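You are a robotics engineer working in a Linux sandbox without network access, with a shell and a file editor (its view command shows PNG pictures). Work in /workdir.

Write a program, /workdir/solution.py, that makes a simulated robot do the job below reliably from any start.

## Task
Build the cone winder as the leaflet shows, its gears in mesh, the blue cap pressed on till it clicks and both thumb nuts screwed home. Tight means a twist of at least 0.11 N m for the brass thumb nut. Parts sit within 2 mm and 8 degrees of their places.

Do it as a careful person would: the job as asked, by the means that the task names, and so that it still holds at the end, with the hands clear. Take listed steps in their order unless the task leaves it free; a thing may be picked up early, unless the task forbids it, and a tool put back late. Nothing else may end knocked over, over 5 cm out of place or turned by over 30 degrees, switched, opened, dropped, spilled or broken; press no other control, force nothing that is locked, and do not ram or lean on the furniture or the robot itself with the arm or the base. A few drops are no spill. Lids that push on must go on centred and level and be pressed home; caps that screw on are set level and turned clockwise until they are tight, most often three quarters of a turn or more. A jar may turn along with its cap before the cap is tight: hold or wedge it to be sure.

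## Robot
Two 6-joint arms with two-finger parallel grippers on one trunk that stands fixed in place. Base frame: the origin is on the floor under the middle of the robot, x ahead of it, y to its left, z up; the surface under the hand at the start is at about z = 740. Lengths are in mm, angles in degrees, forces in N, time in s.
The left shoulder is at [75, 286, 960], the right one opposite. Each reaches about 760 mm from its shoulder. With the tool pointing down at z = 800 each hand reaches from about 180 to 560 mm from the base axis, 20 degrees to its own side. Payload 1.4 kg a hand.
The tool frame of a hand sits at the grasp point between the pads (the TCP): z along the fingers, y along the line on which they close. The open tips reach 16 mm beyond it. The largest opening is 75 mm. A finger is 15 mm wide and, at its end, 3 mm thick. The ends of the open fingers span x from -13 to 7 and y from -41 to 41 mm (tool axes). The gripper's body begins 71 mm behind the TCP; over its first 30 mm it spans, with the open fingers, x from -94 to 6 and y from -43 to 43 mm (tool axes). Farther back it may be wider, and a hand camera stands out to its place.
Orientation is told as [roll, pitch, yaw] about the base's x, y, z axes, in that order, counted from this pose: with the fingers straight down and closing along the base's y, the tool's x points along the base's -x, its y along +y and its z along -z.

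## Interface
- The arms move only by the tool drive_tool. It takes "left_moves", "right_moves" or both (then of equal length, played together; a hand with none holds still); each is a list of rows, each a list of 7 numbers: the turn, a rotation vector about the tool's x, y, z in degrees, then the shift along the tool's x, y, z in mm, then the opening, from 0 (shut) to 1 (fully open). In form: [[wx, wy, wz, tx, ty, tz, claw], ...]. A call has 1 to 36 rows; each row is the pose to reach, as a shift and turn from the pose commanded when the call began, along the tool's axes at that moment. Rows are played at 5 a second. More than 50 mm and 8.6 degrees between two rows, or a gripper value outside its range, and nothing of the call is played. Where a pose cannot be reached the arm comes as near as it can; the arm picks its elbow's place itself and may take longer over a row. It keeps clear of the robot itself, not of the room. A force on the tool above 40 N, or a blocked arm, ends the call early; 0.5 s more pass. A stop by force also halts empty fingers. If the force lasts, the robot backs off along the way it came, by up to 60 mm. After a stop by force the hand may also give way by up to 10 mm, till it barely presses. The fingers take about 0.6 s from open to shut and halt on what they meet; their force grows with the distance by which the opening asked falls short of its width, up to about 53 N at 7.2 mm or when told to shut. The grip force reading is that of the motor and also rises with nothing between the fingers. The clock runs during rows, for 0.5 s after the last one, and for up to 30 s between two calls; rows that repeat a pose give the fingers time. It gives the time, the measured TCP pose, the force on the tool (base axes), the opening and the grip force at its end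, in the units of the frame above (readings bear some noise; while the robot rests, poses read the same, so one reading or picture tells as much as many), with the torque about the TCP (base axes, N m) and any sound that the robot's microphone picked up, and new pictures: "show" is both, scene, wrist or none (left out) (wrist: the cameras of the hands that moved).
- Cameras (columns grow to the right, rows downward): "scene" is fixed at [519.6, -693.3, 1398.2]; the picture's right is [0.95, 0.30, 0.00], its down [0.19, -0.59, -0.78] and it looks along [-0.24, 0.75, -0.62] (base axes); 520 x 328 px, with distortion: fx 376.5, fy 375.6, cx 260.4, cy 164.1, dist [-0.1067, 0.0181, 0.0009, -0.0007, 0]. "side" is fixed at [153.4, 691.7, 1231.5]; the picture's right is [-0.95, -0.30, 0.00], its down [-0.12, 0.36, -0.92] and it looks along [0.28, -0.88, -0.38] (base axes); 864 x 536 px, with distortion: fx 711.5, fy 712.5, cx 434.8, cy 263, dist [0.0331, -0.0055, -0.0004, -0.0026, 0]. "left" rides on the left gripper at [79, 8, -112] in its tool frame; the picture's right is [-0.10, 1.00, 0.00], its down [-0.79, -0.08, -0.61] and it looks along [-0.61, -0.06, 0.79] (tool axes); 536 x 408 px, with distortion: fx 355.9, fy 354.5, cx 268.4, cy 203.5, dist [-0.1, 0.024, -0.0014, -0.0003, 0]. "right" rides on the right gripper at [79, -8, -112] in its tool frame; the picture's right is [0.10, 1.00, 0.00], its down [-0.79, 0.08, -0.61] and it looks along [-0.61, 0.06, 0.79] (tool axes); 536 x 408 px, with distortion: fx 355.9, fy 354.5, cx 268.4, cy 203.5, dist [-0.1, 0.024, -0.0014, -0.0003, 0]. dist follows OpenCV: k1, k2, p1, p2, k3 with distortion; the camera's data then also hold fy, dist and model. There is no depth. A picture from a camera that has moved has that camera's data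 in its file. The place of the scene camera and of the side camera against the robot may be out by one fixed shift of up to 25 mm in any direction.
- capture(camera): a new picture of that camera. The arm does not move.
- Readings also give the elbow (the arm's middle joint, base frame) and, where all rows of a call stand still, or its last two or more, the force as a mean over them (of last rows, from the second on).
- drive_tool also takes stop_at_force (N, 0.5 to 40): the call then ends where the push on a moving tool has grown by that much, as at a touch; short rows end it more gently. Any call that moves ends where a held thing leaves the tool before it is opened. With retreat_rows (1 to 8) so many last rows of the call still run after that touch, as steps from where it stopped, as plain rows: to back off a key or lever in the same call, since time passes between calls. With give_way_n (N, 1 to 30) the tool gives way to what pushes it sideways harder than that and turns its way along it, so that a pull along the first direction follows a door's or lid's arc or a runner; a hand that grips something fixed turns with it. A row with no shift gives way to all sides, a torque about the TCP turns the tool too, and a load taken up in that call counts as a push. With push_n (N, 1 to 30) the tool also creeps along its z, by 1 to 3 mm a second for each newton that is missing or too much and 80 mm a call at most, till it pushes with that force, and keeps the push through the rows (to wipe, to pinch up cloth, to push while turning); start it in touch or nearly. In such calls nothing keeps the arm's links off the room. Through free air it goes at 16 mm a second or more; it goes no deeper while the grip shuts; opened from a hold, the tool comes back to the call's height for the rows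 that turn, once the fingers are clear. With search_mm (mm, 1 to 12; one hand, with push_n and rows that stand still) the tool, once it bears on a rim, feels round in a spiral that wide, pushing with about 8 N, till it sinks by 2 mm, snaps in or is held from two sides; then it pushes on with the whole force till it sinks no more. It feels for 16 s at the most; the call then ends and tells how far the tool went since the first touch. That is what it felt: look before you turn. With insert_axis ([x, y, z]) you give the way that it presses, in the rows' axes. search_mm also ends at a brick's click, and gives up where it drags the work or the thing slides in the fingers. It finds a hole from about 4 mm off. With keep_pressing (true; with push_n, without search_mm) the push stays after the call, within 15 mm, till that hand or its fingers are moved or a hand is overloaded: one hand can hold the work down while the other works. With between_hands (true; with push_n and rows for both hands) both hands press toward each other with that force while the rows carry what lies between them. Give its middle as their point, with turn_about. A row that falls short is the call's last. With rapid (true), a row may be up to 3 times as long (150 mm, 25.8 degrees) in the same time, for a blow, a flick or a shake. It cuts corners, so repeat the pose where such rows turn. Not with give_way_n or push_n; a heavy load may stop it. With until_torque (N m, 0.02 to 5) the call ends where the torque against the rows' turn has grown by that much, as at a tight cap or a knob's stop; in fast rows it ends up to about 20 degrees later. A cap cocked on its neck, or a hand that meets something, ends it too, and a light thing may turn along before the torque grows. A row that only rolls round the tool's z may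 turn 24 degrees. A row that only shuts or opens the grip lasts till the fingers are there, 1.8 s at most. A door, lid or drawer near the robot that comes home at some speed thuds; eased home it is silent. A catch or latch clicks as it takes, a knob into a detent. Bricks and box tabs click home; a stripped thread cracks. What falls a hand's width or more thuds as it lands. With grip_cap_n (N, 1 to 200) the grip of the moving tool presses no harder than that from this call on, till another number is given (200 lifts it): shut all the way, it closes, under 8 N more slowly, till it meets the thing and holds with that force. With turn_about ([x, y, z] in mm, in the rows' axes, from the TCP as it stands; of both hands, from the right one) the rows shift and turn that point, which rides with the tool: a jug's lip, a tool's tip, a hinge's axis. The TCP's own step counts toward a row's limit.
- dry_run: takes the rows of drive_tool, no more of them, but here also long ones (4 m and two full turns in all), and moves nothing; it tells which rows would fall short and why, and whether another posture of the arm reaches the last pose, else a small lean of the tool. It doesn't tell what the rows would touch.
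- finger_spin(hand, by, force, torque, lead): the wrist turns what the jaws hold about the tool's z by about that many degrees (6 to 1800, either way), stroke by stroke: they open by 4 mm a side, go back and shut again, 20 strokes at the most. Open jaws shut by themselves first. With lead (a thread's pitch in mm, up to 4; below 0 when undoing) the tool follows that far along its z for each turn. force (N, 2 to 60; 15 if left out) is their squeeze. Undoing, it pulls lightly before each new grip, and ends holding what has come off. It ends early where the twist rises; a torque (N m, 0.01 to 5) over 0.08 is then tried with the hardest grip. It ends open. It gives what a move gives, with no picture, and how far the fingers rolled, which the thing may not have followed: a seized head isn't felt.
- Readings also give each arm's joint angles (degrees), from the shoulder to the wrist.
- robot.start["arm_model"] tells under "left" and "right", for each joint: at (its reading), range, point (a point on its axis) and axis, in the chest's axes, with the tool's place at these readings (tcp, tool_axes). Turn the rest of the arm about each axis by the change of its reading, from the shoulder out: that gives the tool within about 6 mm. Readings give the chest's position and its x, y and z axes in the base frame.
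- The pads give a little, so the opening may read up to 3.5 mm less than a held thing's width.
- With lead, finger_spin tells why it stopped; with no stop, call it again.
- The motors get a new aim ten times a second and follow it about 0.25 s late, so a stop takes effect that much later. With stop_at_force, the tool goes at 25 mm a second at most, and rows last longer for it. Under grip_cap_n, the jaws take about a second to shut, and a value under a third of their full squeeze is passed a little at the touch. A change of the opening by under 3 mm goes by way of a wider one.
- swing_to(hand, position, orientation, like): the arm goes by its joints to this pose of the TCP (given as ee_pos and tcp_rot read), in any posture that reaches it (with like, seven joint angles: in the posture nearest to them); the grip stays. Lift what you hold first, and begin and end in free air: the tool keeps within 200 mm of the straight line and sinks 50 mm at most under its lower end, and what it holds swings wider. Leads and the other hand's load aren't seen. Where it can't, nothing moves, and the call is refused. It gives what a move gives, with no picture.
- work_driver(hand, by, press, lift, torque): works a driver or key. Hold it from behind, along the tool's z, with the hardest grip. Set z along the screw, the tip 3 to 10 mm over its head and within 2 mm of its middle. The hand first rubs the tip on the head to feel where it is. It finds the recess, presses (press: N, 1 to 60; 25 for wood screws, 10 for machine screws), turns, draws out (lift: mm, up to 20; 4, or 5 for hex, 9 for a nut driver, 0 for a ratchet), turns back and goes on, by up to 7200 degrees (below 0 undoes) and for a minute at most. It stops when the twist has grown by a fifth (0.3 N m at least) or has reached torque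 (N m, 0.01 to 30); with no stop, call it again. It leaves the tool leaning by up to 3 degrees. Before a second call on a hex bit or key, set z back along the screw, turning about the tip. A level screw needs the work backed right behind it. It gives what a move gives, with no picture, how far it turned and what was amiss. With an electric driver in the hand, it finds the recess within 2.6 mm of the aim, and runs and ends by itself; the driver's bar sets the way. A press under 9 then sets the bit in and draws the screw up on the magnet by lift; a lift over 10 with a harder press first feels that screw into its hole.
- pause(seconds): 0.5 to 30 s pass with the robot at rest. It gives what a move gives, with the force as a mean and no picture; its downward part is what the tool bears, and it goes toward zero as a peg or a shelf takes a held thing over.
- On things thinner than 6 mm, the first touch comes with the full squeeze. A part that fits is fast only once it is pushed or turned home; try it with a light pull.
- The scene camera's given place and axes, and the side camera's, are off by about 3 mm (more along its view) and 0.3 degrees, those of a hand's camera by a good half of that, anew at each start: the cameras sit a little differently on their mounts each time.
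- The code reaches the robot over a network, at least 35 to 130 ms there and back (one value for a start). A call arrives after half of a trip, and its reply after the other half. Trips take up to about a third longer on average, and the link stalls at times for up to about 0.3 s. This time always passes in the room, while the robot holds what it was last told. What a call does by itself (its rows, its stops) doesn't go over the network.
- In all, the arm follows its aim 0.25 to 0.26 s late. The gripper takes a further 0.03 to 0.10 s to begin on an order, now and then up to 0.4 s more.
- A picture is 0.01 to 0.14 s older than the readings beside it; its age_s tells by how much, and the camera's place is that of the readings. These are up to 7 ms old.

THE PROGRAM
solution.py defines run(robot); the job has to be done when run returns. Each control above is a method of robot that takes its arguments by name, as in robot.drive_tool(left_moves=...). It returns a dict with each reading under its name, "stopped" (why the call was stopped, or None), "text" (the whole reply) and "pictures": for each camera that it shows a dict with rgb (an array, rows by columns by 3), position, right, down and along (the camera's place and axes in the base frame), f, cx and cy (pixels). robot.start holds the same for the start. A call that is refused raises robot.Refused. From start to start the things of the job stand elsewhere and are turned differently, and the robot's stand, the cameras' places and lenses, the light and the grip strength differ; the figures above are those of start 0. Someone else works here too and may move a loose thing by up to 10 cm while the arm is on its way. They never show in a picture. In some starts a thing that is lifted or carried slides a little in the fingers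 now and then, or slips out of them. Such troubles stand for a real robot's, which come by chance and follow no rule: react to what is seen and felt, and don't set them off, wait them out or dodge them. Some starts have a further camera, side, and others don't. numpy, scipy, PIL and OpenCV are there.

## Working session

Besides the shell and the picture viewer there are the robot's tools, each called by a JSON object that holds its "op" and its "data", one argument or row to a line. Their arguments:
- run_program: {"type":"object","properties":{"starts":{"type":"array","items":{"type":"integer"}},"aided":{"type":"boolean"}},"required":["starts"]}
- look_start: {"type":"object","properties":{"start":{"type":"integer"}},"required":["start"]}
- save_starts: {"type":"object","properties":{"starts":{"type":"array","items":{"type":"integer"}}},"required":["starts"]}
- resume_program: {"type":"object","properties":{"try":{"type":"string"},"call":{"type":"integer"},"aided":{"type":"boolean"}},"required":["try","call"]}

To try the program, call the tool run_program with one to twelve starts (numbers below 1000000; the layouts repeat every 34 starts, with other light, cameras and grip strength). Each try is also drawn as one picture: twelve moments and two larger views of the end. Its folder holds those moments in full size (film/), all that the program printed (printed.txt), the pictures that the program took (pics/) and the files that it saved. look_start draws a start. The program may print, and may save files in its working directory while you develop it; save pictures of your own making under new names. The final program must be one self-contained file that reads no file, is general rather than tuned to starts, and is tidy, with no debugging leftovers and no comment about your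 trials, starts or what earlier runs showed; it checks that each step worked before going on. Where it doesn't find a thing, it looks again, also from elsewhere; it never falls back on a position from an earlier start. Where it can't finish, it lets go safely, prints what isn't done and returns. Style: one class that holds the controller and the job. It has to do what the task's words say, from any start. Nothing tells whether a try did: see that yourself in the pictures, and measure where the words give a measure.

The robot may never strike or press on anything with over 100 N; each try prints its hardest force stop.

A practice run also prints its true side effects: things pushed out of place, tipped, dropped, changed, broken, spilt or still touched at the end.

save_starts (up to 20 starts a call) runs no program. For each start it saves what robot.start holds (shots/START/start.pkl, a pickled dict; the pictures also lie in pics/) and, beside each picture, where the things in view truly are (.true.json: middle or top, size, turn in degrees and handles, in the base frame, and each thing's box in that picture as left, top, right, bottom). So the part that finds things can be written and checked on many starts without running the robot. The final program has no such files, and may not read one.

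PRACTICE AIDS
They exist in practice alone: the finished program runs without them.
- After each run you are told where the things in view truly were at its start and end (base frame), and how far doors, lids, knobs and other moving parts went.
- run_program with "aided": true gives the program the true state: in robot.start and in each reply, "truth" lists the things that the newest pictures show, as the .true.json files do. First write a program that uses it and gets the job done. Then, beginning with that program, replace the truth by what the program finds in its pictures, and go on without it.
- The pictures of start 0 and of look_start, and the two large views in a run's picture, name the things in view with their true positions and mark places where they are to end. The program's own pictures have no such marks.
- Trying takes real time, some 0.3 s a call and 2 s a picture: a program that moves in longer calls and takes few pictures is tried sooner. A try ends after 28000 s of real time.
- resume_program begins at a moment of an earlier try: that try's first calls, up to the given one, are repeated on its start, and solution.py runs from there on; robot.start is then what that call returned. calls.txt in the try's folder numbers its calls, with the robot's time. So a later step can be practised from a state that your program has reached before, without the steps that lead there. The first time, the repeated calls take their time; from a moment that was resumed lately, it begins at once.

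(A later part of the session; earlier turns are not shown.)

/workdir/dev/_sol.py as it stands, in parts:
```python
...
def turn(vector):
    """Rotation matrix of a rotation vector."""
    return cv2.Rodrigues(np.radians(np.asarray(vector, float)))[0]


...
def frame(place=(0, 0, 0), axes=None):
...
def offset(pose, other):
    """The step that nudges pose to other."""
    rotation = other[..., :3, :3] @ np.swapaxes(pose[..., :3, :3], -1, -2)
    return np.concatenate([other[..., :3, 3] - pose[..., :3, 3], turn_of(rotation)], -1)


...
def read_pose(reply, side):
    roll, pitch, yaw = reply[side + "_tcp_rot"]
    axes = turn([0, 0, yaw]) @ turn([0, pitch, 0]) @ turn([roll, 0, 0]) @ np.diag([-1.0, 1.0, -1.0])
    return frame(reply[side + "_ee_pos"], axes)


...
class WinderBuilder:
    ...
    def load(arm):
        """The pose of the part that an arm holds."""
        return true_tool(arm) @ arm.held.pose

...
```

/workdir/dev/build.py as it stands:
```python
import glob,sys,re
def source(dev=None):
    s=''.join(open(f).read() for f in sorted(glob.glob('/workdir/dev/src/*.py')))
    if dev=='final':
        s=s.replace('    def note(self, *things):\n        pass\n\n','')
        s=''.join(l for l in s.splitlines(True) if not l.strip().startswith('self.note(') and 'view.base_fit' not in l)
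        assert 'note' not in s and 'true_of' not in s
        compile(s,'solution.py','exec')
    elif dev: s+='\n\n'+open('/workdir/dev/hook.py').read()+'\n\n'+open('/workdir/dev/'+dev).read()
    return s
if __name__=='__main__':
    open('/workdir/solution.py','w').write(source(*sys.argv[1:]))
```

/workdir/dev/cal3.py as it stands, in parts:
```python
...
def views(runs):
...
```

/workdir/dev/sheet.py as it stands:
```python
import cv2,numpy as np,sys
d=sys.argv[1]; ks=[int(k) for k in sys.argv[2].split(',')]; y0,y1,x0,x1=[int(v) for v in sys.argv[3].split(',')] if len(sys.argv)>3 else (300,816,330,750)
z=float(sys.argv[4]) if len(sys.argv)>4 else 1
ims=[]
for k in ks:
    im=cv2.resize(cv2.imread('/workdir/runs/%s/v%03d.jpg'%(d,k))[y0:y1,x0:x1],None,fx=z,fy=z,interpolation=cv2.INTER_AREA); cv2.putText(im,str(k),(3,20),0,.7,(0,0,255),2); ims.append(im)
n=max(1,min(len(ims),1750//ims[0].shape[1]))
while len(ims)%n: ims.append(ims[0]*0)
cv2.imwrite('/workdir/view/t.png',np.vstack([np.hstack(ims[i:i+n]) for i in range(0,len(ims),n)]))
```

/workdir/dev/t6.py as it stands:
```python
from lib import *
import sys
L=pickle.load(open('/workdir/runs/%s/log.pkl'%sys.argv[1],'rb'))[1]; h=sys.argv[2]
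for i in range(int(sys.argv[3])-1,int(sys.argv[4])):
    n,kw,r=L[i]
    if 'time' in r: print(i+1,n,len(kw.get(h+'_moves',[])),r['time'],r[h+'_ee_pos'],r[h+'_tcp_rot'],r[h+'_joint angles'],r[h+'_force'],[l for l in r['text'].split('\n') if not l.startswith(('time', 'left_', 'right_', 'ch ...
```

View /workdir/view/t.png

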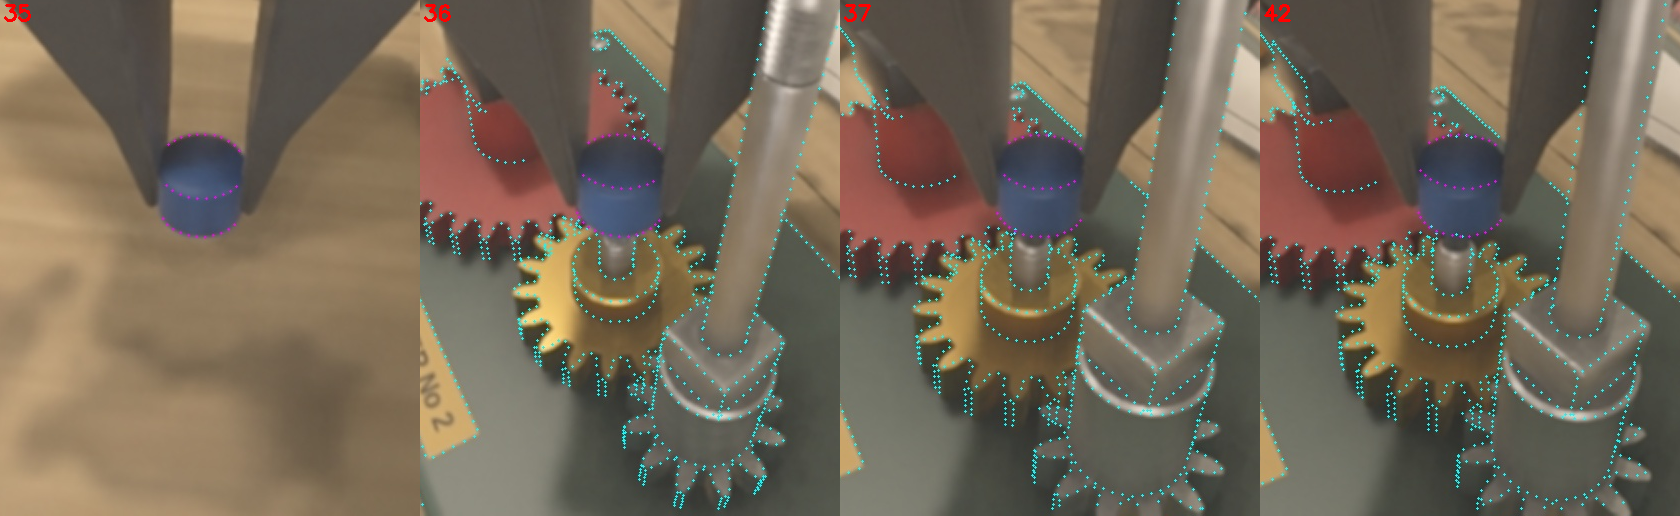

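```bash
cd /workdir/runs/; grep -h "crank at" -A0 033_start*/log.txt | cut -c1-160 | head -5; for s in 98 101; do echo == $s; sed -n '/STEP crank.s turn/,$p' 033_start$s/log.txt | grep -v " look " | cut -c1-180; done;  sed -n '/STEP large/,/CHECKPOINT/p' 033_start98/log.txt | cut -c1-200
```

```text
[456 812/1720] crank at 0.58 [ 0.2 -0.4  0.5 -1.7  0.1  1. ] T464,51,816 y-90 t2 f788
--
[471 844/1688] crank at 0.58 [ 0.1 -0.4  0.7 -1.8  0.1 -3.9] T467,51,816 y-94 t2 f788
--
[484 867/1724] crank at 0.46 [ 0.5  0.   0.3 -2.4  0.5 -2.8] T467,51,816 y-93 t2 f788
== 98
[513 946/1848] STEP crank's turn
[515 948/1853] crank at 0.58 [ 0.3 -0.4  0.5 -1.8  0.8 -8.3] T519,1,816 y-99 t2 f788
[528 971/1887] crank at 0.58 [ 0.3  0.   0.1 -2.   0.2 -6.9] T518,1,816 y-97 t2 f788
[540 987/1915] crank at 0.56 [ 0.2 -0.1  0.  -2.   0.3 -5.4] T517,1,816 y-96 t2 f788
[553 1005/1944] crank at 0.57 [ 0.2 -0.1 -0.  -2.   0.3 -5.5] T517,1,816 y-96 t2 f788
[563 1020/1967] TROUBLE the crank isn't turned as the leaflet shows it
[567 1025/1975] crank at 0.57 [ 0.2 -0.1 -0.1 -2.   0.2 -5.5] T517,1,816 y-96 t2 f788
[580 1044/2007] crank at 0.57 [ 0.2 -0.  -0.1 -2.   0.3 -5.5] T517,1,816 y-96 t2 f788
[592 1060/2037] crank at 0.58 [ 0.2 -0.2 -0.  -2.   0.3 -4.8] T517,1,816 y-95 t2 f788
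[605 1078/2069] crank at 0.57 [ 0.1 -0.2  0.  -2.   0.2 -4.9] T517,1,816 y-95 t2 f788
[615 1093/2092] TROUBLE the crank isn't turned as the leaflet shows it
== 101
[468 835/1676] STEP crank's turn
[471 844/1688] crank at 0.58 [ 0.1 -0.4  0.7 -1.8  0.1 -3.9] T467,51,816 y-94 t2 f788
[484 867/1724] crank at 0.46 [ 0.5  0.   0.3 -2.4  0.5 -2.8] T467,51,816 y-93 t2 f788
[495 884/1752] crank at 0.48 [ 0.1  0.   0.1 -2.2  0.5 -3. ] T466,51,816 y-93 t2 f788
[506 902/1784] crank at 0.48 [-0.2 -0.5  0.3 -2.3  0.1 -2.8] T466,51,816 y-93 t3 f788
[515 916/1808] TROUBLE the crank isn't turned as the leaflet shows it
[519 922/1816] crank at 0.47 [-0.2 -0.3  0.6 -2.4  0.2 -2.5] T466,51,816 y-93 t2 f788
[519 922/1816] CHECKPOINT crank's_turn
[53 101/267] STEP large gear
[53 101/269] plan large gear left 35.00 0.00 -2.06 2.09
[53 101/271]   route 3 12 24.34
[56 112/288]   look 14 l [548.3  86.1 831.4] h-0.5 t35.5 base True 0.83 23 [-1.3  2.9 -2.   0.3  0.1  0.1] sd [1.4 0.7 1.1]
[56 112/288] located large gear 0.64 [ 1.6 -0.4 -0.4  0.2  0.2  0.2] T575,100,763 y-82 t0 f740
[60 116/296]   look 15 l [577.2  91.  769.6] h0.1 t34.9 base False 0.55 12 [-1.1 -1.   0.1  0.  -0.  -0.1] sd [1.2 0.8 0.7]
[60 116/296] at grip 0.63 [-1.7 -2.8 -0.   0.  -0.1 -0.1]
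[65 122/308]   look 16 l [569.4  92.9 775.2] h-0.5 t32.9 base False 0.38 10 [ 0.5  0.8  1.4 -0.  -0.   0.1] sd [1.1 0.7 0.7]
[65 122/308] held 25.20 0.66 267.48 [ 0.2  0.1 -0.   0.4 -0.8  1.2] T567,106,767 y-81 t2 f742
[67 124/316]   look 17 l [508.7 -31.2 853.7] h-9.9 t32.7 base True 0.73 71 [ 2.1 -0.7  1.5 -0.2 -0.1  0.1] sd [0.2 0.1 0.2]
[67 124/316] held 25.20 0.68 275.02 [ 0.  -0.  -0.1  0.   0.1  0. ] T507,-21,845 y-91 t2 f821
[72 131/328]   hole 0 0 [1.9 1.1] [ 4.7 -0.5] -0.74
[73 132/330]   lowered to 82.60 [-0.4  0.1 -1.6  0.3  0.2 -0.1] [-2.7, 2.1, -4.7] 25.20
[76 136/337]   hole 1 0 [-2.6 -2.9] [-1.6 -2.9] 6.91
[78 139/343]   lowered to 28.90 [-1.8 -3.4  7.8 -0.7  0.1 -0.3] [-1.6, -1.1, -0.8] 25.40
[79 141/347]   lowered to 16.90 [-1.7 -3.6  5.2 -0.5  0.2 -0.8] [-1.1, -0.3, -2.3] 25.50
[80 143/350]   lowered to 10.90 [-1.8 -3.8 10.5 -0.5  0.2 -0.8] [-2.1, -0.9, 0.2] 25.50
[81 145/354]   lowered to 3.90 [-1.8 -4.1 14.2 -0.7 -0.3 -0.8] [-2.4, -0.8, 1.7] 25.50
[82 146/357]   lowered to 14.90 [-1.1 -4.7  4.  -0.9 -0.2 -0.9] [-5.6, 1.7, -3.0] 25.50
[83 148/360]   ROBOT ["left hand out of reach, approached as far as the arm can: row 1 (row 1: the arm can't take that pose from this"]
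[86 151/367]   look 18 l [504.5 -25.7 821.2] h-11.6 t27.0 base True 0.58 98 [-1.4 -0.2 -0.6  0.  -0.2 -0.1] sd [0.2 0.2 0.3]
[86 151/367] seated large gear 0.33 129.45 [ -0.3  -1.    2.6  -0.3  -0.5 -88.3] T515,-24,779 y-91 t0 f756
[86 151/367] TROUBLE the large gear doesn't sit on its seat
[89 156/373]   ROBOT ["left hand out of reach, approached as far as the arm can: row 1 (row 1: the arm can't take that pose from this"]
[89 156/373] TROUBLE the left hand didn't get where it was sent
[93 160/381]   look 19 l [452.4  -0.1 864.1] h-35.2 t17.9 base False 0.04 7 [-1.3 -1.4  0.1 -0.1  0.  -0.2] sd [0.7 0.8 1. ]
[93 160/381] seated large gear 0.11 23.95 [ 0.1 -0.1  7.4  0.  -0.  -0. ] T515,-24,779 y-91 t0 f756
[95 162/386]   look 20 l [416.7  26.4 893.6] h-35.2 t16.9 base False 0.45 62 [ 6.   3.4  5.6  0.2 -0.8  0.2] sd [0.6 0.6 0.7]
[95 162/399] sightings [([525.0, -42.0, 756.0], 7, np.float64(0.44)), ([525.0, -43.0, 751.0], 13, np.float64(0.42)), ([514.0, -38.0, 785.0], 176, np.float64(0.39))] T515,-24,779 y-91 t0 f756
[97 176/415]   look 21 l [466.2  -8.4 856.8] h-34.7 t23.7 base True 0.81 134 [-0.5 -2.9  1.1 -0.2  0.1 -0.2] sd [0.2 0.2 0.2]
[99 186/435]   look 22 l [472.9 -14.6 833.5] h-35.0 t28.5 base True 0.81 133 [-0.3  0.1 -0.3  0.1 -0.   0. ] sd [0.2 0.2 0.2]
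[99 186/435]   guess [519.5 -34.4 764.5] 14.07 13.22 0.36 0.36 58.79
[99 186/435]   guess [519.1 -34.4 763.2] 13.72 10.97 0.36 0.38 63.90
[99 186/435] examined 5 True T515,-24,779 y-91 t0 f756
[99 186/444] plan large gear right -20.00 146.24 146.24 0.65
[99 186/444]   righting 28.00 8 10.97
[102 205/472]   look 23 r [509.2 -28.5 852.6] h145.8 t-19.8 base True 0.68 115 [-0.   0.1  0.8 -0.1 -0.1  0. ] sd [0.1 0.1 0.2]
[102 205/472] located large gear 0.36 [ 2.4 -1.2 -2.6 -1.2  3.7 -0.3] T515,-24,779 y-91 t0 f756
[102 205/472] located thumb nut 0.49 [ 0.8 -0.5  0.1  0.   0.   0. ] T407,26,747 y-109 t0 f740;366,-36,747 y-59 t0 f740
[108 212/484]   look 24 r [514.5 -30.9 793.2] h146.1 t-20.3 base True 0.71 100 [-0.8  0.5  0.5 -0.   0.   0. ] sd [0.1 0.1 0.2]
[108 212/484] at grip 0.38 [-0.1  1.4 -2.   0.3  0.2  0.2]
[112 215/493]   look 25 r [514.4 -30.9 803. ] h146.0 t-20.0 base True 0.67 99 [-0.2 -0.3  0.9 -0.   0.   0. ] sd [0.1 0.1 0.2]
[112 215/493] held 24.90 0.50 143.68 [-0.6  0.7  0.6  2.6  3.3 -0.3] T515,-24,788 y-91 t0 f765
[112 215/493] TROUBLE the large gear has to be stood up first
[112 215/496] set down [339.5  32.5 745.6] -16.08 8.09 146.05 5.71
[114 222/511]   look 26 r [334.   30.9 809.6] h145.8 t-7.1 base False 0.00 0 [0. 0. 0. 0. 0. 0.] sd [0.7 1.  0.8]
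[114 222/511] held 24.90 0.54 157.56 [-0.4  0.3  0.8  2.1  3.2 -0.3] T331,41,793 y-92 t13 f758
[115 224/515]   lowered to 3.80 [-4.2  0.7  6.6  0.2  0.5  0.3] [0.2, -0.4, 0.2] 24.90
[119 230/526]   look 27 r [328.3  33.4 832. ] h35.5 t9.8 base True 0.72 65 [-0.7  0.  -0.4  0.1 -0.  -0.1] sd [0.5 0.1 0.4]
[121 246/563]   look 28 r [282.9   1.3 854.1] h34.7 t24.9 base True 0.75 74 [-0.7 -0.  -1.   0.1  0.1 -0. ] sd [0.6 0.2 0.4]
[121 246/563]   guess [338.7  30.4 742. ] 0.49 0.65 0.58 0.61 238.40
[121 246/563] examined 1 True T335,40,763 y-91 t0 f740
[121 246/565] plan large gear right 20.00 6.00 1.16 1.31
[123 250/572]   look 29 r [326.6  31.3 830.8] h6.1 t20.3 base True 0.68 67 [-0.1  0.1  0.   0.1 -0.  -0. ] sd [0.6 0.3 0.3]
[123 250/572] located large gear 0.60 [ 0.2  0.2  1.8  0.2  0.3 -0.1] T335,40,763 y-91 t0 f740
[123 250/572] located thumb nut 0.51 [ 0.5  0.  -0.  -0.   0.   0. ] T407,26,747 y-109 t0 f740;366,-36,747 y-59 t0 f740
[123 250/572] located thumb nut 0.54 [ 1.2  1.  -0.3  0.   0.   0. ] T407,26,747 y-109 t0 f740;366,-36,747 y-59 t0 f740
[127 255/579]   look 30 r [337.   30.5 772.5] h5.8 t19.9 base True 0.66 31 [ 0.2  0.   0.7 -0.  -0.1  0. ] sd [0.6 0.4 0.3]
[127 255/579] at grip 0.57 [ 0.3  0.  -0.4  0.1 -0.1  0.2]
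[132 260/591]   look 31 r [333.6  27.1 785.7] h6.1 t18.9 base True 0.61 46 [ 0.2  0.3  0.2  0.  -0.   0. ] sd [0.6 0.3 0.3]
[132 260/591] held 25.50 0.61 247.27 [ 0.3  0.   1.1  0.2 -0.  -0.2] T333,37,776 y-91 t1 f753
[134 263/598]   look 32 r [515.6 -37.3 857.9] h6.8 t19.8 base True 0.68 68 [ 0.   1.6  0.5  0.1 -0.  -0. ] sd [0.2 0.1 0.2]
[134 263/598] held 25.50 0.60 242.01 [-0.  0.  0. -0. -0. -0.] T514,-27,850 y-91 t1 f827
[138 268/608]   hole 0 0 [ 0.2 -0.4] [ 0.3 -0.3] 7.58
[140 272/614]   lowered to 28.90 [ 0.3 -0.1  2.5 -0.  -0.3 -0. ] [-3.1, -3.2, -1.9] 25.60
[141 273/618]   lowered to 16.90 [ 0.8 -0.2  2.6 -0.  -0.5  0. ] [0.7, -0.4, -2.4] 25.60
[142 275/622]   lowered to 10.90 [ 0.7 -0.2  5.6 -0.1 -0.3  0. ] [0.0, -0.4, 0.5] 25.60
[143 276/624]   lowered to 14.90 [ 0.7 -0.   2.1 -0.2 -0.4 -0.2] [2.3, 0.4, -1.1] 25.60
[146 279/630]   look 33 r [518.7 -32.4 825.8] h7.1 t20.8 base True 0.75 55 [ 0.2 -0.4 -0.3 -0.1  0.  -0. ] sd [0.2 0.1 0.2]
[146 279/630] seated large gear 0.69 271.51 [-0.4  0.   0.9  0.2  0.1 89.7] T515,-24,779 y-90 t0 f756
[146 279/630] CHECKPOINT large_gear
```

```bash
cd /workdir/dev; python t6.py 033_start98 left 60 96 | cut -c1-330; python sheet.py 033_start98 17,18,19,20 100,816,200,872 0.65
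```

```text
61 drive_tool 1 117.7 [576.7, 107.7, 762.8] [2.6, -31.5, -4.6] [22.7, 57.6, 0.0, 71.9, 21.0, 101.8, 15.7] [-0.3, 0.4, 2.2] []
62 drive_tool 3 119.0 [569.2, 109.3, 765.4] [3.1, -29.3, -5.2] [22.8, 57.2, 0.0, 71.3, 24.2, 101.6, 15.6] [4.5, -2.0, -5.9] []
63 drive_tool 3 120.2 [568.9, 111.4, 765.7] [3.4, -29.2, -5.1] [22.7, 57.1, 0.0, 71.3, 24.5, 101.7, 15.6] [3.5, -1.0, -5.6] []
64 drive_tool 3 121.5 [568.8, 111.2, 768.3] [3.5, -29.3, -5.1] [22.8, 56.9, 0.0, 71.2, 24.8, 101.9, 15.6] [0.1, -0.5, -4.9] []
66 drive_tool 9 124.3 [510.6, -13.2, 848.5] [2.8, -29.4, -14.4] [37.3, 52.5, 0.0, 60.2, 40.8, 103.6, 20.4] [0.8, -0.5, -2.6] []
68 drive_tool 2 125.5 [513.2, -13.2, 840.4] [3.0, -29.8, -14.8] [37.2, 53.2, 0.0, 61.0, 39.0, 103.7, 19.9] [-1.8, 1.7, -2.4] []
69 drive_tool 2 126.5 [518.7, -11.1, 840.5] [3.0, -30.7, -14.4] [36.8, 53.2, 0.0, 61.3, 37.9, 104.1, 19.7] [-0.9, 0.6, -3.7] []
70 drive_tool 2 127.6 [521.4, -10.2, 841.3] [2.7, -31.0, -14.0] [36.5, 53.2, 0.0, 61.2, 37.5, 103.9, 19.8] [-2.2, 0.7, -4.4] []
71 drive_tool 3 128.8 [522.0, -13.0, 839.7] [2.4, -31.6, -14.0] [36.7, 53.1, 0.0, 61.9, 36.2, 103.9, 19.8] [1.3, -0.7, -1.8] []
72 drive_tool 6 130.6 [523.7, -15.7, 839.2] [1.9, -32.3, -14.1] [36.8, 53.1, 0.0, 62.2, 35.1, 103.7, 19.7] [1.3, -0.5, 0.6] []
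73 drive_tool 3 131.8 [517.6, -15.5, 844.6] [2.6, -30.7, -14.7] [37.2, 53.2, 0.0, 60.3, 38.6, 103.7, 19.8] [-2.7, 2.1, -4.7] []
74 drive_tool 2 132.8 [516.5, -17.0, 842.2] [2.5, -31.0, -14.7] [37.3, 53.1, 0.0, 61.3, 37.5, 103.7, 19.9] [1.6, -2.3, -3.8] []
75 drive_tool 3 134.1 [517.0, -17.6, 836.4] [2.0, -31.5, -14.3] [37.3, 53.0, 0.0, 62.9, 35.5, 103.7, 20.1] [5.1, -4.1, -3.6] []
76 drive_tool 6 135.9 [519.1, -15.0, 831.2] [2.1, -31.3, -14.0] [37.0, 53.6, 0.0, 62.8, 35.1, 103.7, 20.1] [-4.3, 3.0, -3.5] []
77 drive_tool 1 136.7 [519.8, -15.4, 829.8] [2.1, -31.2, -14.1] [36.9, 53.9, 0.0, 62.6, 35.1, 103.5, 20.0] [-1.5, 0.7, -3.4] []
78 drive_tool 8 138.9 [519.4, -15.5, 801.0] [1.6, -31.2, -14.0] [36.9, 55.8, 0.0, 65.8, 29.7, 103.1, 19.9] [-1.6, -1.1, -0.8] []
79 drive_tool 8 141.1 [519.7, -15.3, 786.6] [1.9, -31.1, -14.5] [36.9, 57.3, 0.0, 66.4, 27.8, 103.1, 19.6] [-1.1, -0.3, -2.3] []
80 drive_tool 5 142.7 [519.6, -15.5, 785.9] [1.9, -31.1, -14.5] [36.9, 57.3, 0.0, 66.5, 27.6, 103.2, 19.6] [-2.1, -0.9, 0.2] []
81 drive_tool 7 144.8 [519.4, -15.7, 782.5] [1.7, -31.6, -14.4] [36.9, 57.3, 0.0, 67.6, 26.2, 103.2, 19.6] [-2.4, -0.8, 1.7] []
82 drive_tool 2 145.8 [519.7, -15.9, 782.8] [1.6, -31.5, -13.7] [36.9, 57.4, 0.0, 67.3, 26.5, 103.4, 20.2] [-5.6, 1.7, -3.0] []
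83 drive_tool 1 147.6 [518.2, -16.3, 782.6] [1.7, -31.4, -14.1] [37.0, 57.3, 0.0, 67.5, 26.5, 103.3, 20.0] [-0.1, -0.1, 0.1] ["left hand out of reach, approached as far as the arm can: row 1 (row 1: the arm can't take that pose from this posture; short by 0.0 mm and 4.0 degrees)"]
84 drive_tool 6 149.4 [525.6, -12.1, 824.2] [3.0, -27.7, -15.1] [36.1, 59.1, 0.0, 53.0, 42.8, 102.4, 18.9] [2.3, -2.6, -1.5] []
85 drive_tool 4 151.0 [504.7, -7.1, 816.9] [4.6, -23.5, -16.9] [36.9, 58.6, 0.0, 54.8, 45.9, 102.2, 18.7] [3.1, -1.2, -0.7] []
87 drive_tool 1 152.5 [504.8, -7.3, 816.8] [4.6, -23.6, -16.9] [36.9, 58.6, 0.0, 54.8, 45.8, 102.2, 18.7] [1.7, -0.1, 0.3] []
88 drive_tool 5 154.1 [511.4, -11.6, 864.2] [5.6, -21.2, -17.5] [36.9, 67.4, 0.0, 26.6, 67.7, 102.2, 18.5] [-1.3, 1.3, 0.1] []
89 drive_tool 7 155.7 [520.3, -17.5, 887.3] [4.4, -24.4, -17.1] [36.8, 70.2, 0.0, 16.1, 72.0, 102.2, 18.3] [-0.4, 0.5, 1.0] ["left hand out of reach, approached as far as the arm can: row 1 (row 1: the arm can't take that pose from this posture; short by 11.0 mm and 2.0 degrees)"]
90 drive_tool 1 156.7 [513.6, -11.9, 869.8] [5.5, -21.3, -17.4] [36.8, 71.2, 0.0, 17.6, 72.7, 102.1, 18.4] [1.1, -0.7, -0.2] []
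91 drive_tool 2 157.7 [506.1, -6.4, 858.9] [6.4, -18.7, -17.8] [36.8, 71.9, 0.0, 18.4, 74.0, 102.1, 18.3] [-1.1, 1.1, -0.3] []
92 drive_tool 8 160.2 [456.0, 19.8, 859.4] [0.6, -14.4, -38.4] [35.5, 48.4, 0.0, 62.7, 54.4, 89.9, -2.9] [-3.1, 0.7, -0.7] []
94 drive_tool 3 162.2 [421.9, 45.4, 894.4] [0.0, -14.2, -38.3] [35.2, 36.3, 0.0, 75.4, 54.1, 89.3, -3.1] [-0.4, -0.6, -0.6] []
96 drive_tool 4 176.5 [465.2, 9.2, 852.7] [0.3, -19.8, -38.3] [35.7, 46.3, 0.0, 68.5, 45.3, 89.4, -2.5] [1.0, -1.4, 0.1] []
```

View /workdir/view/t.png

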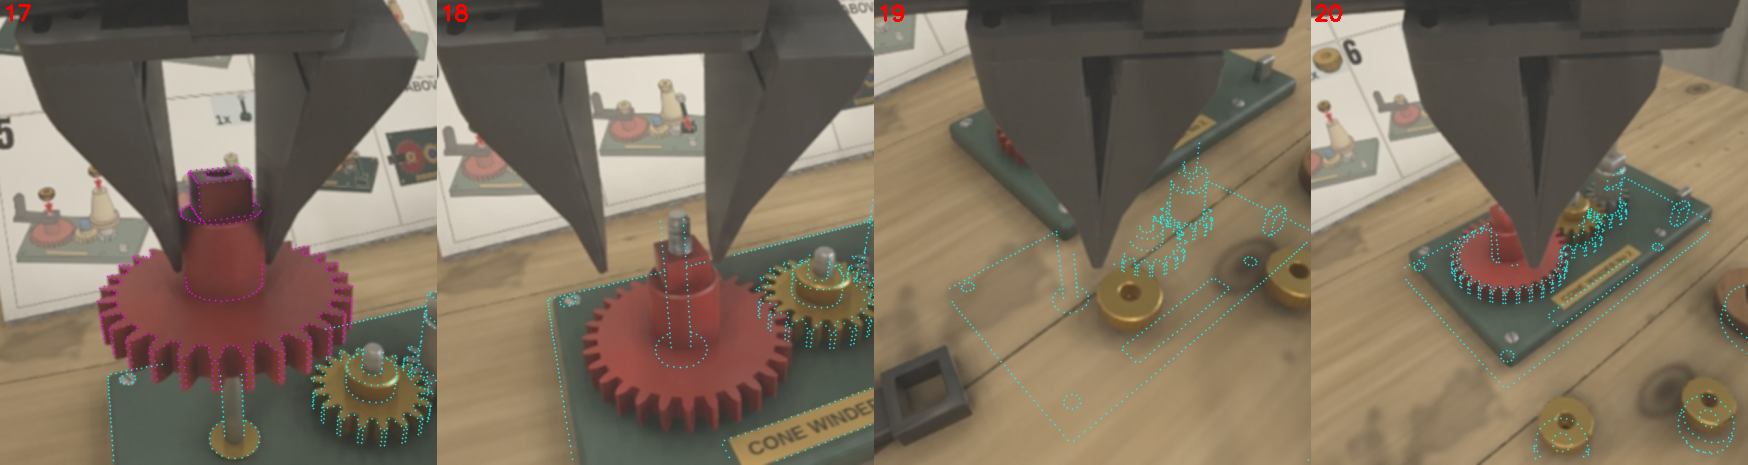

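```bash
cd /workdir/dev; cat > t15.py <<'E'
from lib import *
L=pickle.load(open('/workdir/runs/033_start98/log.pkl','rb'))[1]
for i in (83,84,85,86,87,88,89,90,91,92,93,94):
    n,kw,r=L[i]
    print(i+1,n,[k for k in r if k not in('truth',)][:4], {k:(np.round(v,1).tolist() if k!='rgb' and not isinstance(v,str) else '') for k,v in r.get('pictures',{}).get('left',{}).items() if k in('position','along','age_s')})
    if n=='drive_tool': print(np.round(kw['left_moves'],1).tolist()); 
print(L[91][2]['text']); print(L[92][2]['text'])
E
python t15.py | cut -c1-700
```

```text
84 drive_tool ['stopped', 'text', 'time', 'left_ee_pos'] {}
[[-0.5, 3.0, 1.1, 10.3, 3.0, -6.6, 0.4], [-0.5, 3.0, 1.1, 5.3, 3.1, -13.8, 0.4], [-0.5, 3.0, 1.1, 0.3, 3.2, -21.0, 0.4], [-0.5, 3.0, 1.1, -4.8, 3.2, -28.2, 0.4], [-0.5, 3.0, 1.1, -8.1, 3.3, -33.0, 0.4], [-0.5, 3.0, 1.1, -9.8, 3.3, -35.4, 0.4]]
85 drive_tool ['stopped', 'text', 'time', 'left_ee_pos'] {}
[[-0.4, 3.0, 1.3, -11.5, -2.1, -11.4, 0.4], [-0.5, 3.2, 1.5, 1.4, -3.4, -13.6, 0.4], [-0.5, 3.2, 1.5, 10.8, -3.0, -19.1, 0.4], [-1.0, 4.4, 1.8, 27.6, -2.3, 2.0, 0.4]]
86 capture ['stopped', 'text', 'taken', 'pictures'] {'position': [392.2, 25.2, 889.0], 'along': [0.8, -0.3, -0.5], 'age_s': 0.0}
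87 drive_tool ['stopped', 'text', 'time', 'left_ee_pos'] {}
[[-0.0, -0.0, 0.0, 0.0, 0.0, 0.0, 0.6]]
88 drive_tool ['stopped', 'text', 'time', 'left_ee_pos'] {}
[[-0.5, 2.0, 0.9, -14.6, 0.0, -16.8, 0.6], [-0.5, 2.0, 0.9, -19.2, 0.6, -25.7, 0.6], [-0.5, 2.0, 0.9, -23.7, 1.2, -34.5, 0.6], [-0.5, 2.0, 0.9, -26.8, 1.6, -40.4, 0.6], [-0.5, 2.0, 0.9, -28.3, 1.8, -43.4, 0.6]]
89 drive_tool ['stopped', 'text', 'time', 'left_ee_pos'] {}
[[-0.6, 2.0, 0.3, -12.4, 0.6, -4.1, 0.0], [1.6, 3.3, 4.0, -5.1, 3.2, -5.2, 0.0], [3.6, 4.1, 7.3, 1.7, 5.2, -10.1, 0.0], [5.6, 4.8, 10.6, 9.7, 7.6, -15.1, 0.0], [7.7, 5.4, 13.9, 18.8, 10.4, -20.1, 0.0], [9.9, 5.8, 17.2, 29.1, 13.5, -25.1, 0.0], [12.1, 6.1, 20.5, 40.5, 16.8, -30.1, 0.0]]
90 drive_tool ['stopped', 'text', 'time', 'left_ee_pos'] {}
[[0.0, 0.0, -0.0, 0.0, 0.0, 0.0, 0.3]]
91 drive_tool ['stopped', 'text', 'time', 'left_ee_pos'] {}
[[-1.3, 3.9, 0.8, 18.9, 3.3, 15.4, 0.3], [-1.3, 3.9, 0.8, 18.9, 3.3, 15.4, 0.3]]
92 drive_tool ['stopped', 'text', 'time', 'left_ee_pos'] {}
[[-0.7, 1.7, 0.8, 9.9, -1.7, 6.2, 0.0], [1.3, 1.8, 3.3, 9.5, 0.7, -0.4, 0.0], [3.1, 2.1, 6.0, 13.2, 2.0, -4.7, 0.0], [4.8, 2.4, 8.8, 18.1, 3.8, -9.0, 0.0], [6.6, 2.5, 11.6, 24.3, 6.0, -13.3, 0.0], [8.5, 2.6, 14.3, 31.8, 8.4, -17.5, 0.0], [10.3, 2.6, 17.1, 40.4, 11.3, -21.6, 0.0], [12.1, 2.4, 19.9, 50.3, 14.3, -25.6, 0.0]]
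93 capture ['stopped', 'text', 'taken', 'pictures'] {'position': [377.0, 90.7, 951.0], 'along': [0.6, -0.5, -0.6], 'age_s': 0.0}
94 drive_tool ['stopped', 'text', 'time', 'left_ee_pos'] {}
[[-0.3, 1.3, 0.5, 6.7, -3.1, 5.3, 0.0], [-0.0, 0.2, 0.1, 16.5, -1.4, -23.1, 0.0], [0.2, -0.9, -0.1, 29.6, -1.4, -49.4, 0.0]]
95 capture ['stopped', 'text', 'taken', 'pictures'] {'position': [342.9, 116.9, 982.6], 'along': [0.6, -0.5, -0.6], 'age_s': 0.0}
time: 160.2
left_ee_pos: [456.0, 19.8, 859.4]
left_tcp_rot: [0.6, -14.4, -38.4]
left_force: [-3.1, 0.7, -0.7]
left_moment: [0.04, -0.04, 0.01]
left_finger_gap: 0.0
left_grip_force: 40.4
left_joint angles: [35.5, 48.4, 0.0, 62.7, 54.4, 89.9, -2.9]
left_elbow: [237.6, 174.6, 1134.3]
right_ee_pos: [287.3, -387.7, 969.4]
right_tcp_rot: [3.7, -0.7, -12.5]
right_force: [1.4, 0.4, 0.1]
right_moment: [0.02, 0.01, 0.01]
right_finger_gap: 29.4
right_grip_force: 0.1
right_joint angles: [-21.9, 3.2, 0.0, 103.7, 73.0, 86.3, -9.5]
right_elbow: [87.4, -315.7, 1223.8]
left joints allow a turn about the tool's z of: [110.0, -120.0]
chest position: [-0.0, -0.1, 960.0]
chest axes: [[1.0, 0.0, 0.0], [0.0, 1.0, 0.0], [0.0, 0.0, 1.0]]
taken
```

```bash
cd /workdir/dev; cat sq1.py | head -30; cat > t15.py <<'E'
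from sq1 import *
L=pickle.load(open('/workdir/runs/033_start98/log.pkl','rb'))[1]
V=pickle.load(open('/workdir/runs/033_start98/views.pkl','rb'))
for v in V[16:21]:
    p=L[v['call']][2]['pictures']['left']
    print(v['n'],v['call'],'eye',v['eye'][:3,3].round(1),v['eye'][:3,2].round(3),'read',np.round(p['position'],1),np.round(p['along'],3),p['age_s'])
E
python t15.py
```

```text
from drops import *
def load(d,n):
    V={r['n']:r for r in pickle.load(open('/workdir/runs/'+d+'/views.pkl','rb'))}; L=pickle.load(open('/workdir/runs/'+d+'/log.pkl','rb'))[1]
    r=dict(V[n]); r['rgb']=L[r['call']][2]['pictures'][r['side']]['rgb']; return r
if __name__=='__main__':
  ims=[]
  for d,n in (('032_start80',20),('032_start80',21),('032_start78',25),('032_start78',26),('032_start79',19),('032_start79',20)):
    r=load(d,n); v=mkview(r); P=dict(r['parts'])['large gear']
    if P is None: continue
    im=crop(canvas(v,4),project(v,carry(P,[0,0,35])),4,200); ims.append(im)
  grid(ims,3)
17 66 eye [384.6  -0.5 907. ] [ 0.92 -0.22 -0.34] read [391.3  19.8 908.4] [ 0.89 -0.25 -0.39] 0.051
18 85 eye [386.8   5.1 887.1] [ 0.88 -0.22 -0.43] read [392.2  25.2 889. ] [ 0.84 -0.25 -0.48] 0.045
19 92 eye [367.4  69.5 948.2] [ 0.64 -0.52 -0.56] read [377.   90.7 951. ] [ 0.59 -0.53 -0.61] 0.028
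20 94 eye [333.5  95.9 979.7] [ 0.63 -0.52 -0.58] read [342.9 116.9 982.6] [ 0.57 -0.53 -0.63] 0.034
21 96 eye [374.5  65.7 929.4] [ 0.69 -0.55 -0.48] read [382.2  83.1 931.6] [ 0.63 -0.57 -0.53] 0.04
```

```bash
cd /workdir/dev; cat > t15.py <<'E'
from sq1 import *
L=pickle.load(open('/workdir/runs/033_start98/log.pkl','rb'))[1]
ims=[]
for c in (92,94):
    r=L[c][2]; ims.append(r['pictures']['left']['rgb'][::-1,::-1,::-1])
    print([(t['name'][:10],t['centre'],t.get('box') or t.get('boxes')) for t in r['truth']])
print(r['truth'][0])
cv2.imwrite('/workdir/view/t.png',np.hstack(ims))
E
python t15.py | cut -c1-900; sed -n 85,97p /workdir/runs/033_start98/calls.txt | cut -c1-200
```

```text
[('large gear', [515.0, -24.0, 779.0], None), ('brass gear', [515.0, -85.0, 765.0], None), ('small gear', [515.0, -123.0, 778.0], None), ('crank hand', [435.0, 136.0, 766.0], None), ('cone plate', [384.0, -123.0, 746.0], None), ('winding co', [355.0, -225.0, 770.0], None), ('yarn guide', [360.0, -311.0, 787.0], None), ('brass thum', [407.0, 26.0, 747.0], None), ('brass thum', [366.0, -36.0, 747.0], None), ('blue cap', [286.0, -3.0, 747.0], None), ('black peg', [430.0, 215.0, 761.0], None), ('black peg', [470.0, 215.0, 761.0], None), ('black peg', [510.0, 215.0, 761.0], None), ('black peg', [430.0, 255.0, 761.0], None), ('black peg', [470.0, 255.0, 761.0], None), ('black peg', [550.0, 215.0, 761.0], None)]
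[('large gear', [515.0, -24.0, 779.0], None), ('brass gear', [515.0, -85.0, 765.0], None), ('small gear', [515.0, -123.0, 778.0], None), ('crank hand', [435.0, 136.0, 766.0], None), ('cone plate', [384.0, -123.0, 746.0], None), ('winding co', [355.0, -225.0, 770.0], None), ('yarn guide', [360.0, -311.0, 787.0], None), ('brass thum', [407.0, 26.0, 747.0], None), ('brass thum', [366.0, -36.0, 747.0], None), ('blue cap', [286.0, -3.0, 747.0], None), ('black peg', [430.0, 215.0, 761.0], None), ('black peg', [470.0, 215.0, 761.0], None), ('black peg', [510.0, 215.0, 761.0], None), ('black peg', [430.0, 255.0, 761.0], None), ('black peg', [470.0, 255.0, 761.0], None), ('black peg', [550.0, 215.0, 761.0], None)]
{'name': 'large gear wheel', 'centre': [515.0, -24.0, 779.0], 'size': [80.0, 79.0, 46.0], 'yaw': -91.0, 'tilt': 0, 'foot_top_z': [756.0, 801.0]}
85 151.0 s drive_tool
86 151.1 s capture
87 152.5 s drive_tool
88 154.1 s drive_tool
89 155.7 s drive_tool
90 156.7 s drive_tool
91 157.7 s drive_tool
92 160.2 s drive_tool
93 160.3 s capture
94 162.2 s drive_tool
95 162.3 s capture
96 176.5 s drive_tool
97 176.6 s capture
```

View /workdir/view/t.png

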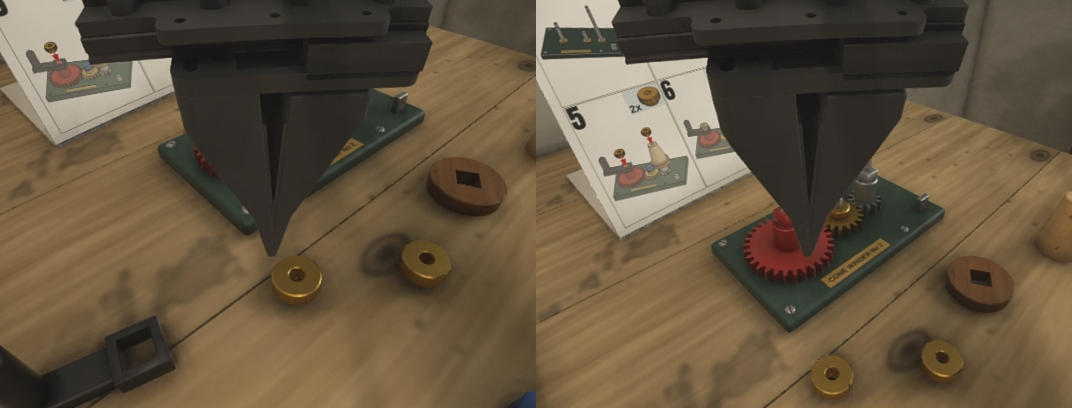

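```bash
cd /workdir/dev; cat > t16.py <<'E'
from drops import *
import sys
S,L=pickle.load(open('/workdir/runs/%s/log.pkl'%sys.argv[1],'rb')); h=sys.argv[2]; a,b=int(sys.argv[3]),int(sys.argv[4])
cmd=read_pose(S,h)
for i,(n,kw,r) in enumerate(L):
    if n!='drive_tool' or h+'_moves' not in kw: continue
    rows=kw[h+'_moves']; short='out of reach' in r['text']
    row=rows[-1]
    if short:
        import re; row=rows[int(re.search(r'row (\d+)',r['text']).group(1))-1]
    cmd=cmd@frame(row[3:6],turn(row[:3]))
    if r['stopped']: cmd=read_pose(r,h)
    if a<=i+1<=b: print(i+1,len(rows),np.round(offset(read_pose(r,h),cmd),1),'SHORT' if short else '',r['stopped'] or '',r[h+'_force'],r[h+'_moment'])
E
python t16.py 033_start98 left 54 112
```

```text
55 14 [ 2.7 -1.5 -3.8  0.1 -0.3  0.4]   [-0.5, -1.0, 0.0] [0.06, 0.05, -0.02]
57 3 [ 1.5  1.  -3.9  0.2  0.6 -0.4]   [-4.5, 2.0, 0.1] [-0.01, -0.03, 0.08]
58 6 [-2.7  2.4 -9.4  0.3  0.7 -0.4]   [-0.5, 0.1, 0.3] [0.04, 0.05, 0.03]
59 2 [-2.9  1.7 -9.1  0.4  0.7 -0.5]   [-0.6, 0.2, 1.3] [0.03, -0.01, 0.03]
61 1 [-3.   2.7 -9.4  0.4  0.8 -0.1]   [-0.3, 0.4, 2.2] [-0.05, 0.12, 0.0]
62 3 [11.8 -2.8 25.1 -0.9 -2.9 -0.1]   [4.5, -2.0, -5.9] [-0.04, -0.05, -0.05]
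63 3 [17.7 -4.5 31.3 -1.2 -4.5  0.2]   [3.5, -1.0, -5.6] [-0.01, 0.0, 0.01]
64 3 [21.2 -5.6 34.9 -1.6 -5.4  0.5]   [0.1, -0.5, -4.9] [-0.07, 0.0, -0.03]
66 9 [12.5 -5.1 10.9 -1.4 -3.3  0.7]   [0.8, -0.5, -2.6] [0.03, 0.09, -0.06]
68 2 [14.8 -5.1 12.  -1.6 -3.8  0.3]   [-1.8, 1.7, -2.4] [0.01, 0.05, 0.02]
69 2 [14.  -4.5 14.9 -1.7 -3.6  0.3]   [-0.9, 0.6, -3.7] [-0.01, 0.05, 0.02]
70 2 [14.9 -7.4 21.4 -2.3 -4.   0.1]   [-2.2, 0.7, -4.4] [0.04, 0.03, 0.02]
71 3 [ 9.4 -5.9  8.6 -1.6 -2.5 -0.2]   [1.3, -0.7, -1.8] [0.03, 0.03, 0.0]
72 6 [ 5.9 -6.5  3.  -1.2 -1.9 -0.3]   [1.3, -0.5, 0.6] [0.02, 0.11, 0.02]
73 3 [ 13.1 -10.8  28.6  -3.   -4.2  -0. ]   [-2.7, 2.1, -4.7] [0.02, -0.01, -0.03]
74 2 [11.2 -9.3 24.7 -3.  -3.9  0.2]   [1.6, -2.3, -3.8] [0.02, 0.06, -0.03]
75 3 [11.1 -6.9 18.6 -2.2 -3.1  0.3]   [5.1, -4.1, -3.6] [0.05, 0.14, -0.07]
76 6 [15.8 -7.7 16.8 -2.2 -3.3  0.1]   [-4.3, 3.0, -3.5] [0.01, 0.05, -0.02]
77 1 [15.1 -7.3 18.2 -2.2 -3.4  0.2]   [-1.5, 0.7, -3.4] [0.03, 0.03, 0.01]
78 8 [13.9 -1.5  4.  -1.1 -3.   0.5]   [-1.6, -1.1, -0.8] [0.14, 0.06, 0.01]
79 8 [15.  -0.8  7.3 -1.  -3.4  1. ]   [-1.1, -0.3, -2.3] [0.03, 0.07, 0.0]
80 5 [15.4 -0.4  2.1 -1.1 -3.4  1.4]   [-2.1, -0.9, 0.2] [0.18, 0.09, -0.01]
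81 7 [15.6 -0.5 -1.4 -1.  -3.   1.6]   [-2.4, -0.8, 1.7] [0.25, 0.04, -0.01]
82 2 [17.7 -2.1 13.8 -1.2 -3.4  1.7]   [-5.6, 1.7, -3.0] [0.3, -0.01, -0.08]
83 1 [19.2 -1.7 14.  -1.3 -3.5  2. ] SHORT  [-0.1, -0.1, 0.1] [0.01, 0.01, 0.03]
84 6 [ 0.2 -0.9  7.  -1.6 -4.1  1.8]   [2.3, -2.6, -1.5] [-0.01, -0.04, 0.03]
85 4 [-1.  -3.1 -2.1 -1.4 -3.8  2. ]   [3.1, -1.2, -0.7] [0.02, 0.05, 0.0]
87 1 [-1.1 -2.9 -2.  -1.4 -3.7  2. ]   [1.7, -0.1, 0.3] [0.03, 0.01, -0.01]
88 5 [-3.3 -1.2  2.2 -1.7 -4.   1.7]   [-1.3, 1.3, 0.1] [-0.02, -0.02, 0.01]
89 7 [ -3.    2.4 -11.8   1.5   0.5   1.9] SHORT  [-0.4, 0.5, 1.0] [-0.02, 0.0, 0.03]
90 1 [ 3.7 -3.2  5.7 -0.4 -2.2  1.8]   [1.1, -0.7, -0.2] [0.04, 0.0, -0.01]
91 2 [ 1.5 -1.  -4.8  0.5 -1.   2. ]   [-1.1, 1.1, -0.3] [0.03, -0.05, -0.03]
92 8 [ 0.4 -1.   3.5 -0.3 -1.4  1.9]   [-3.1, 0.7, -0.7] [0.04, -0.04, 0.01]
94 3 [-0.5 -3.6  8.1 -0.6 -2.5  2. ]   [-0.4, -0.6, -0.6] [-0.01, -0.06, 0.01]
96 4 [ 4.5 -7.7  0.2 -0.5 -2.4  2.1]   [1.0, -1.4, 0.1] [0.03, 0.06, 0.03]
98 3 [ 6.1 -3.7 13.2 -0.9 -3.   1.8]   [3.8, -2.8, -1.0] [0.0, 0.03, 0.03]
100 16 [-21.6  -8.2  -2.5  -0.1  -1.6   1.7]   [0.7, -0.5, 1.3] [0.02, -0.01, 0.05]
```

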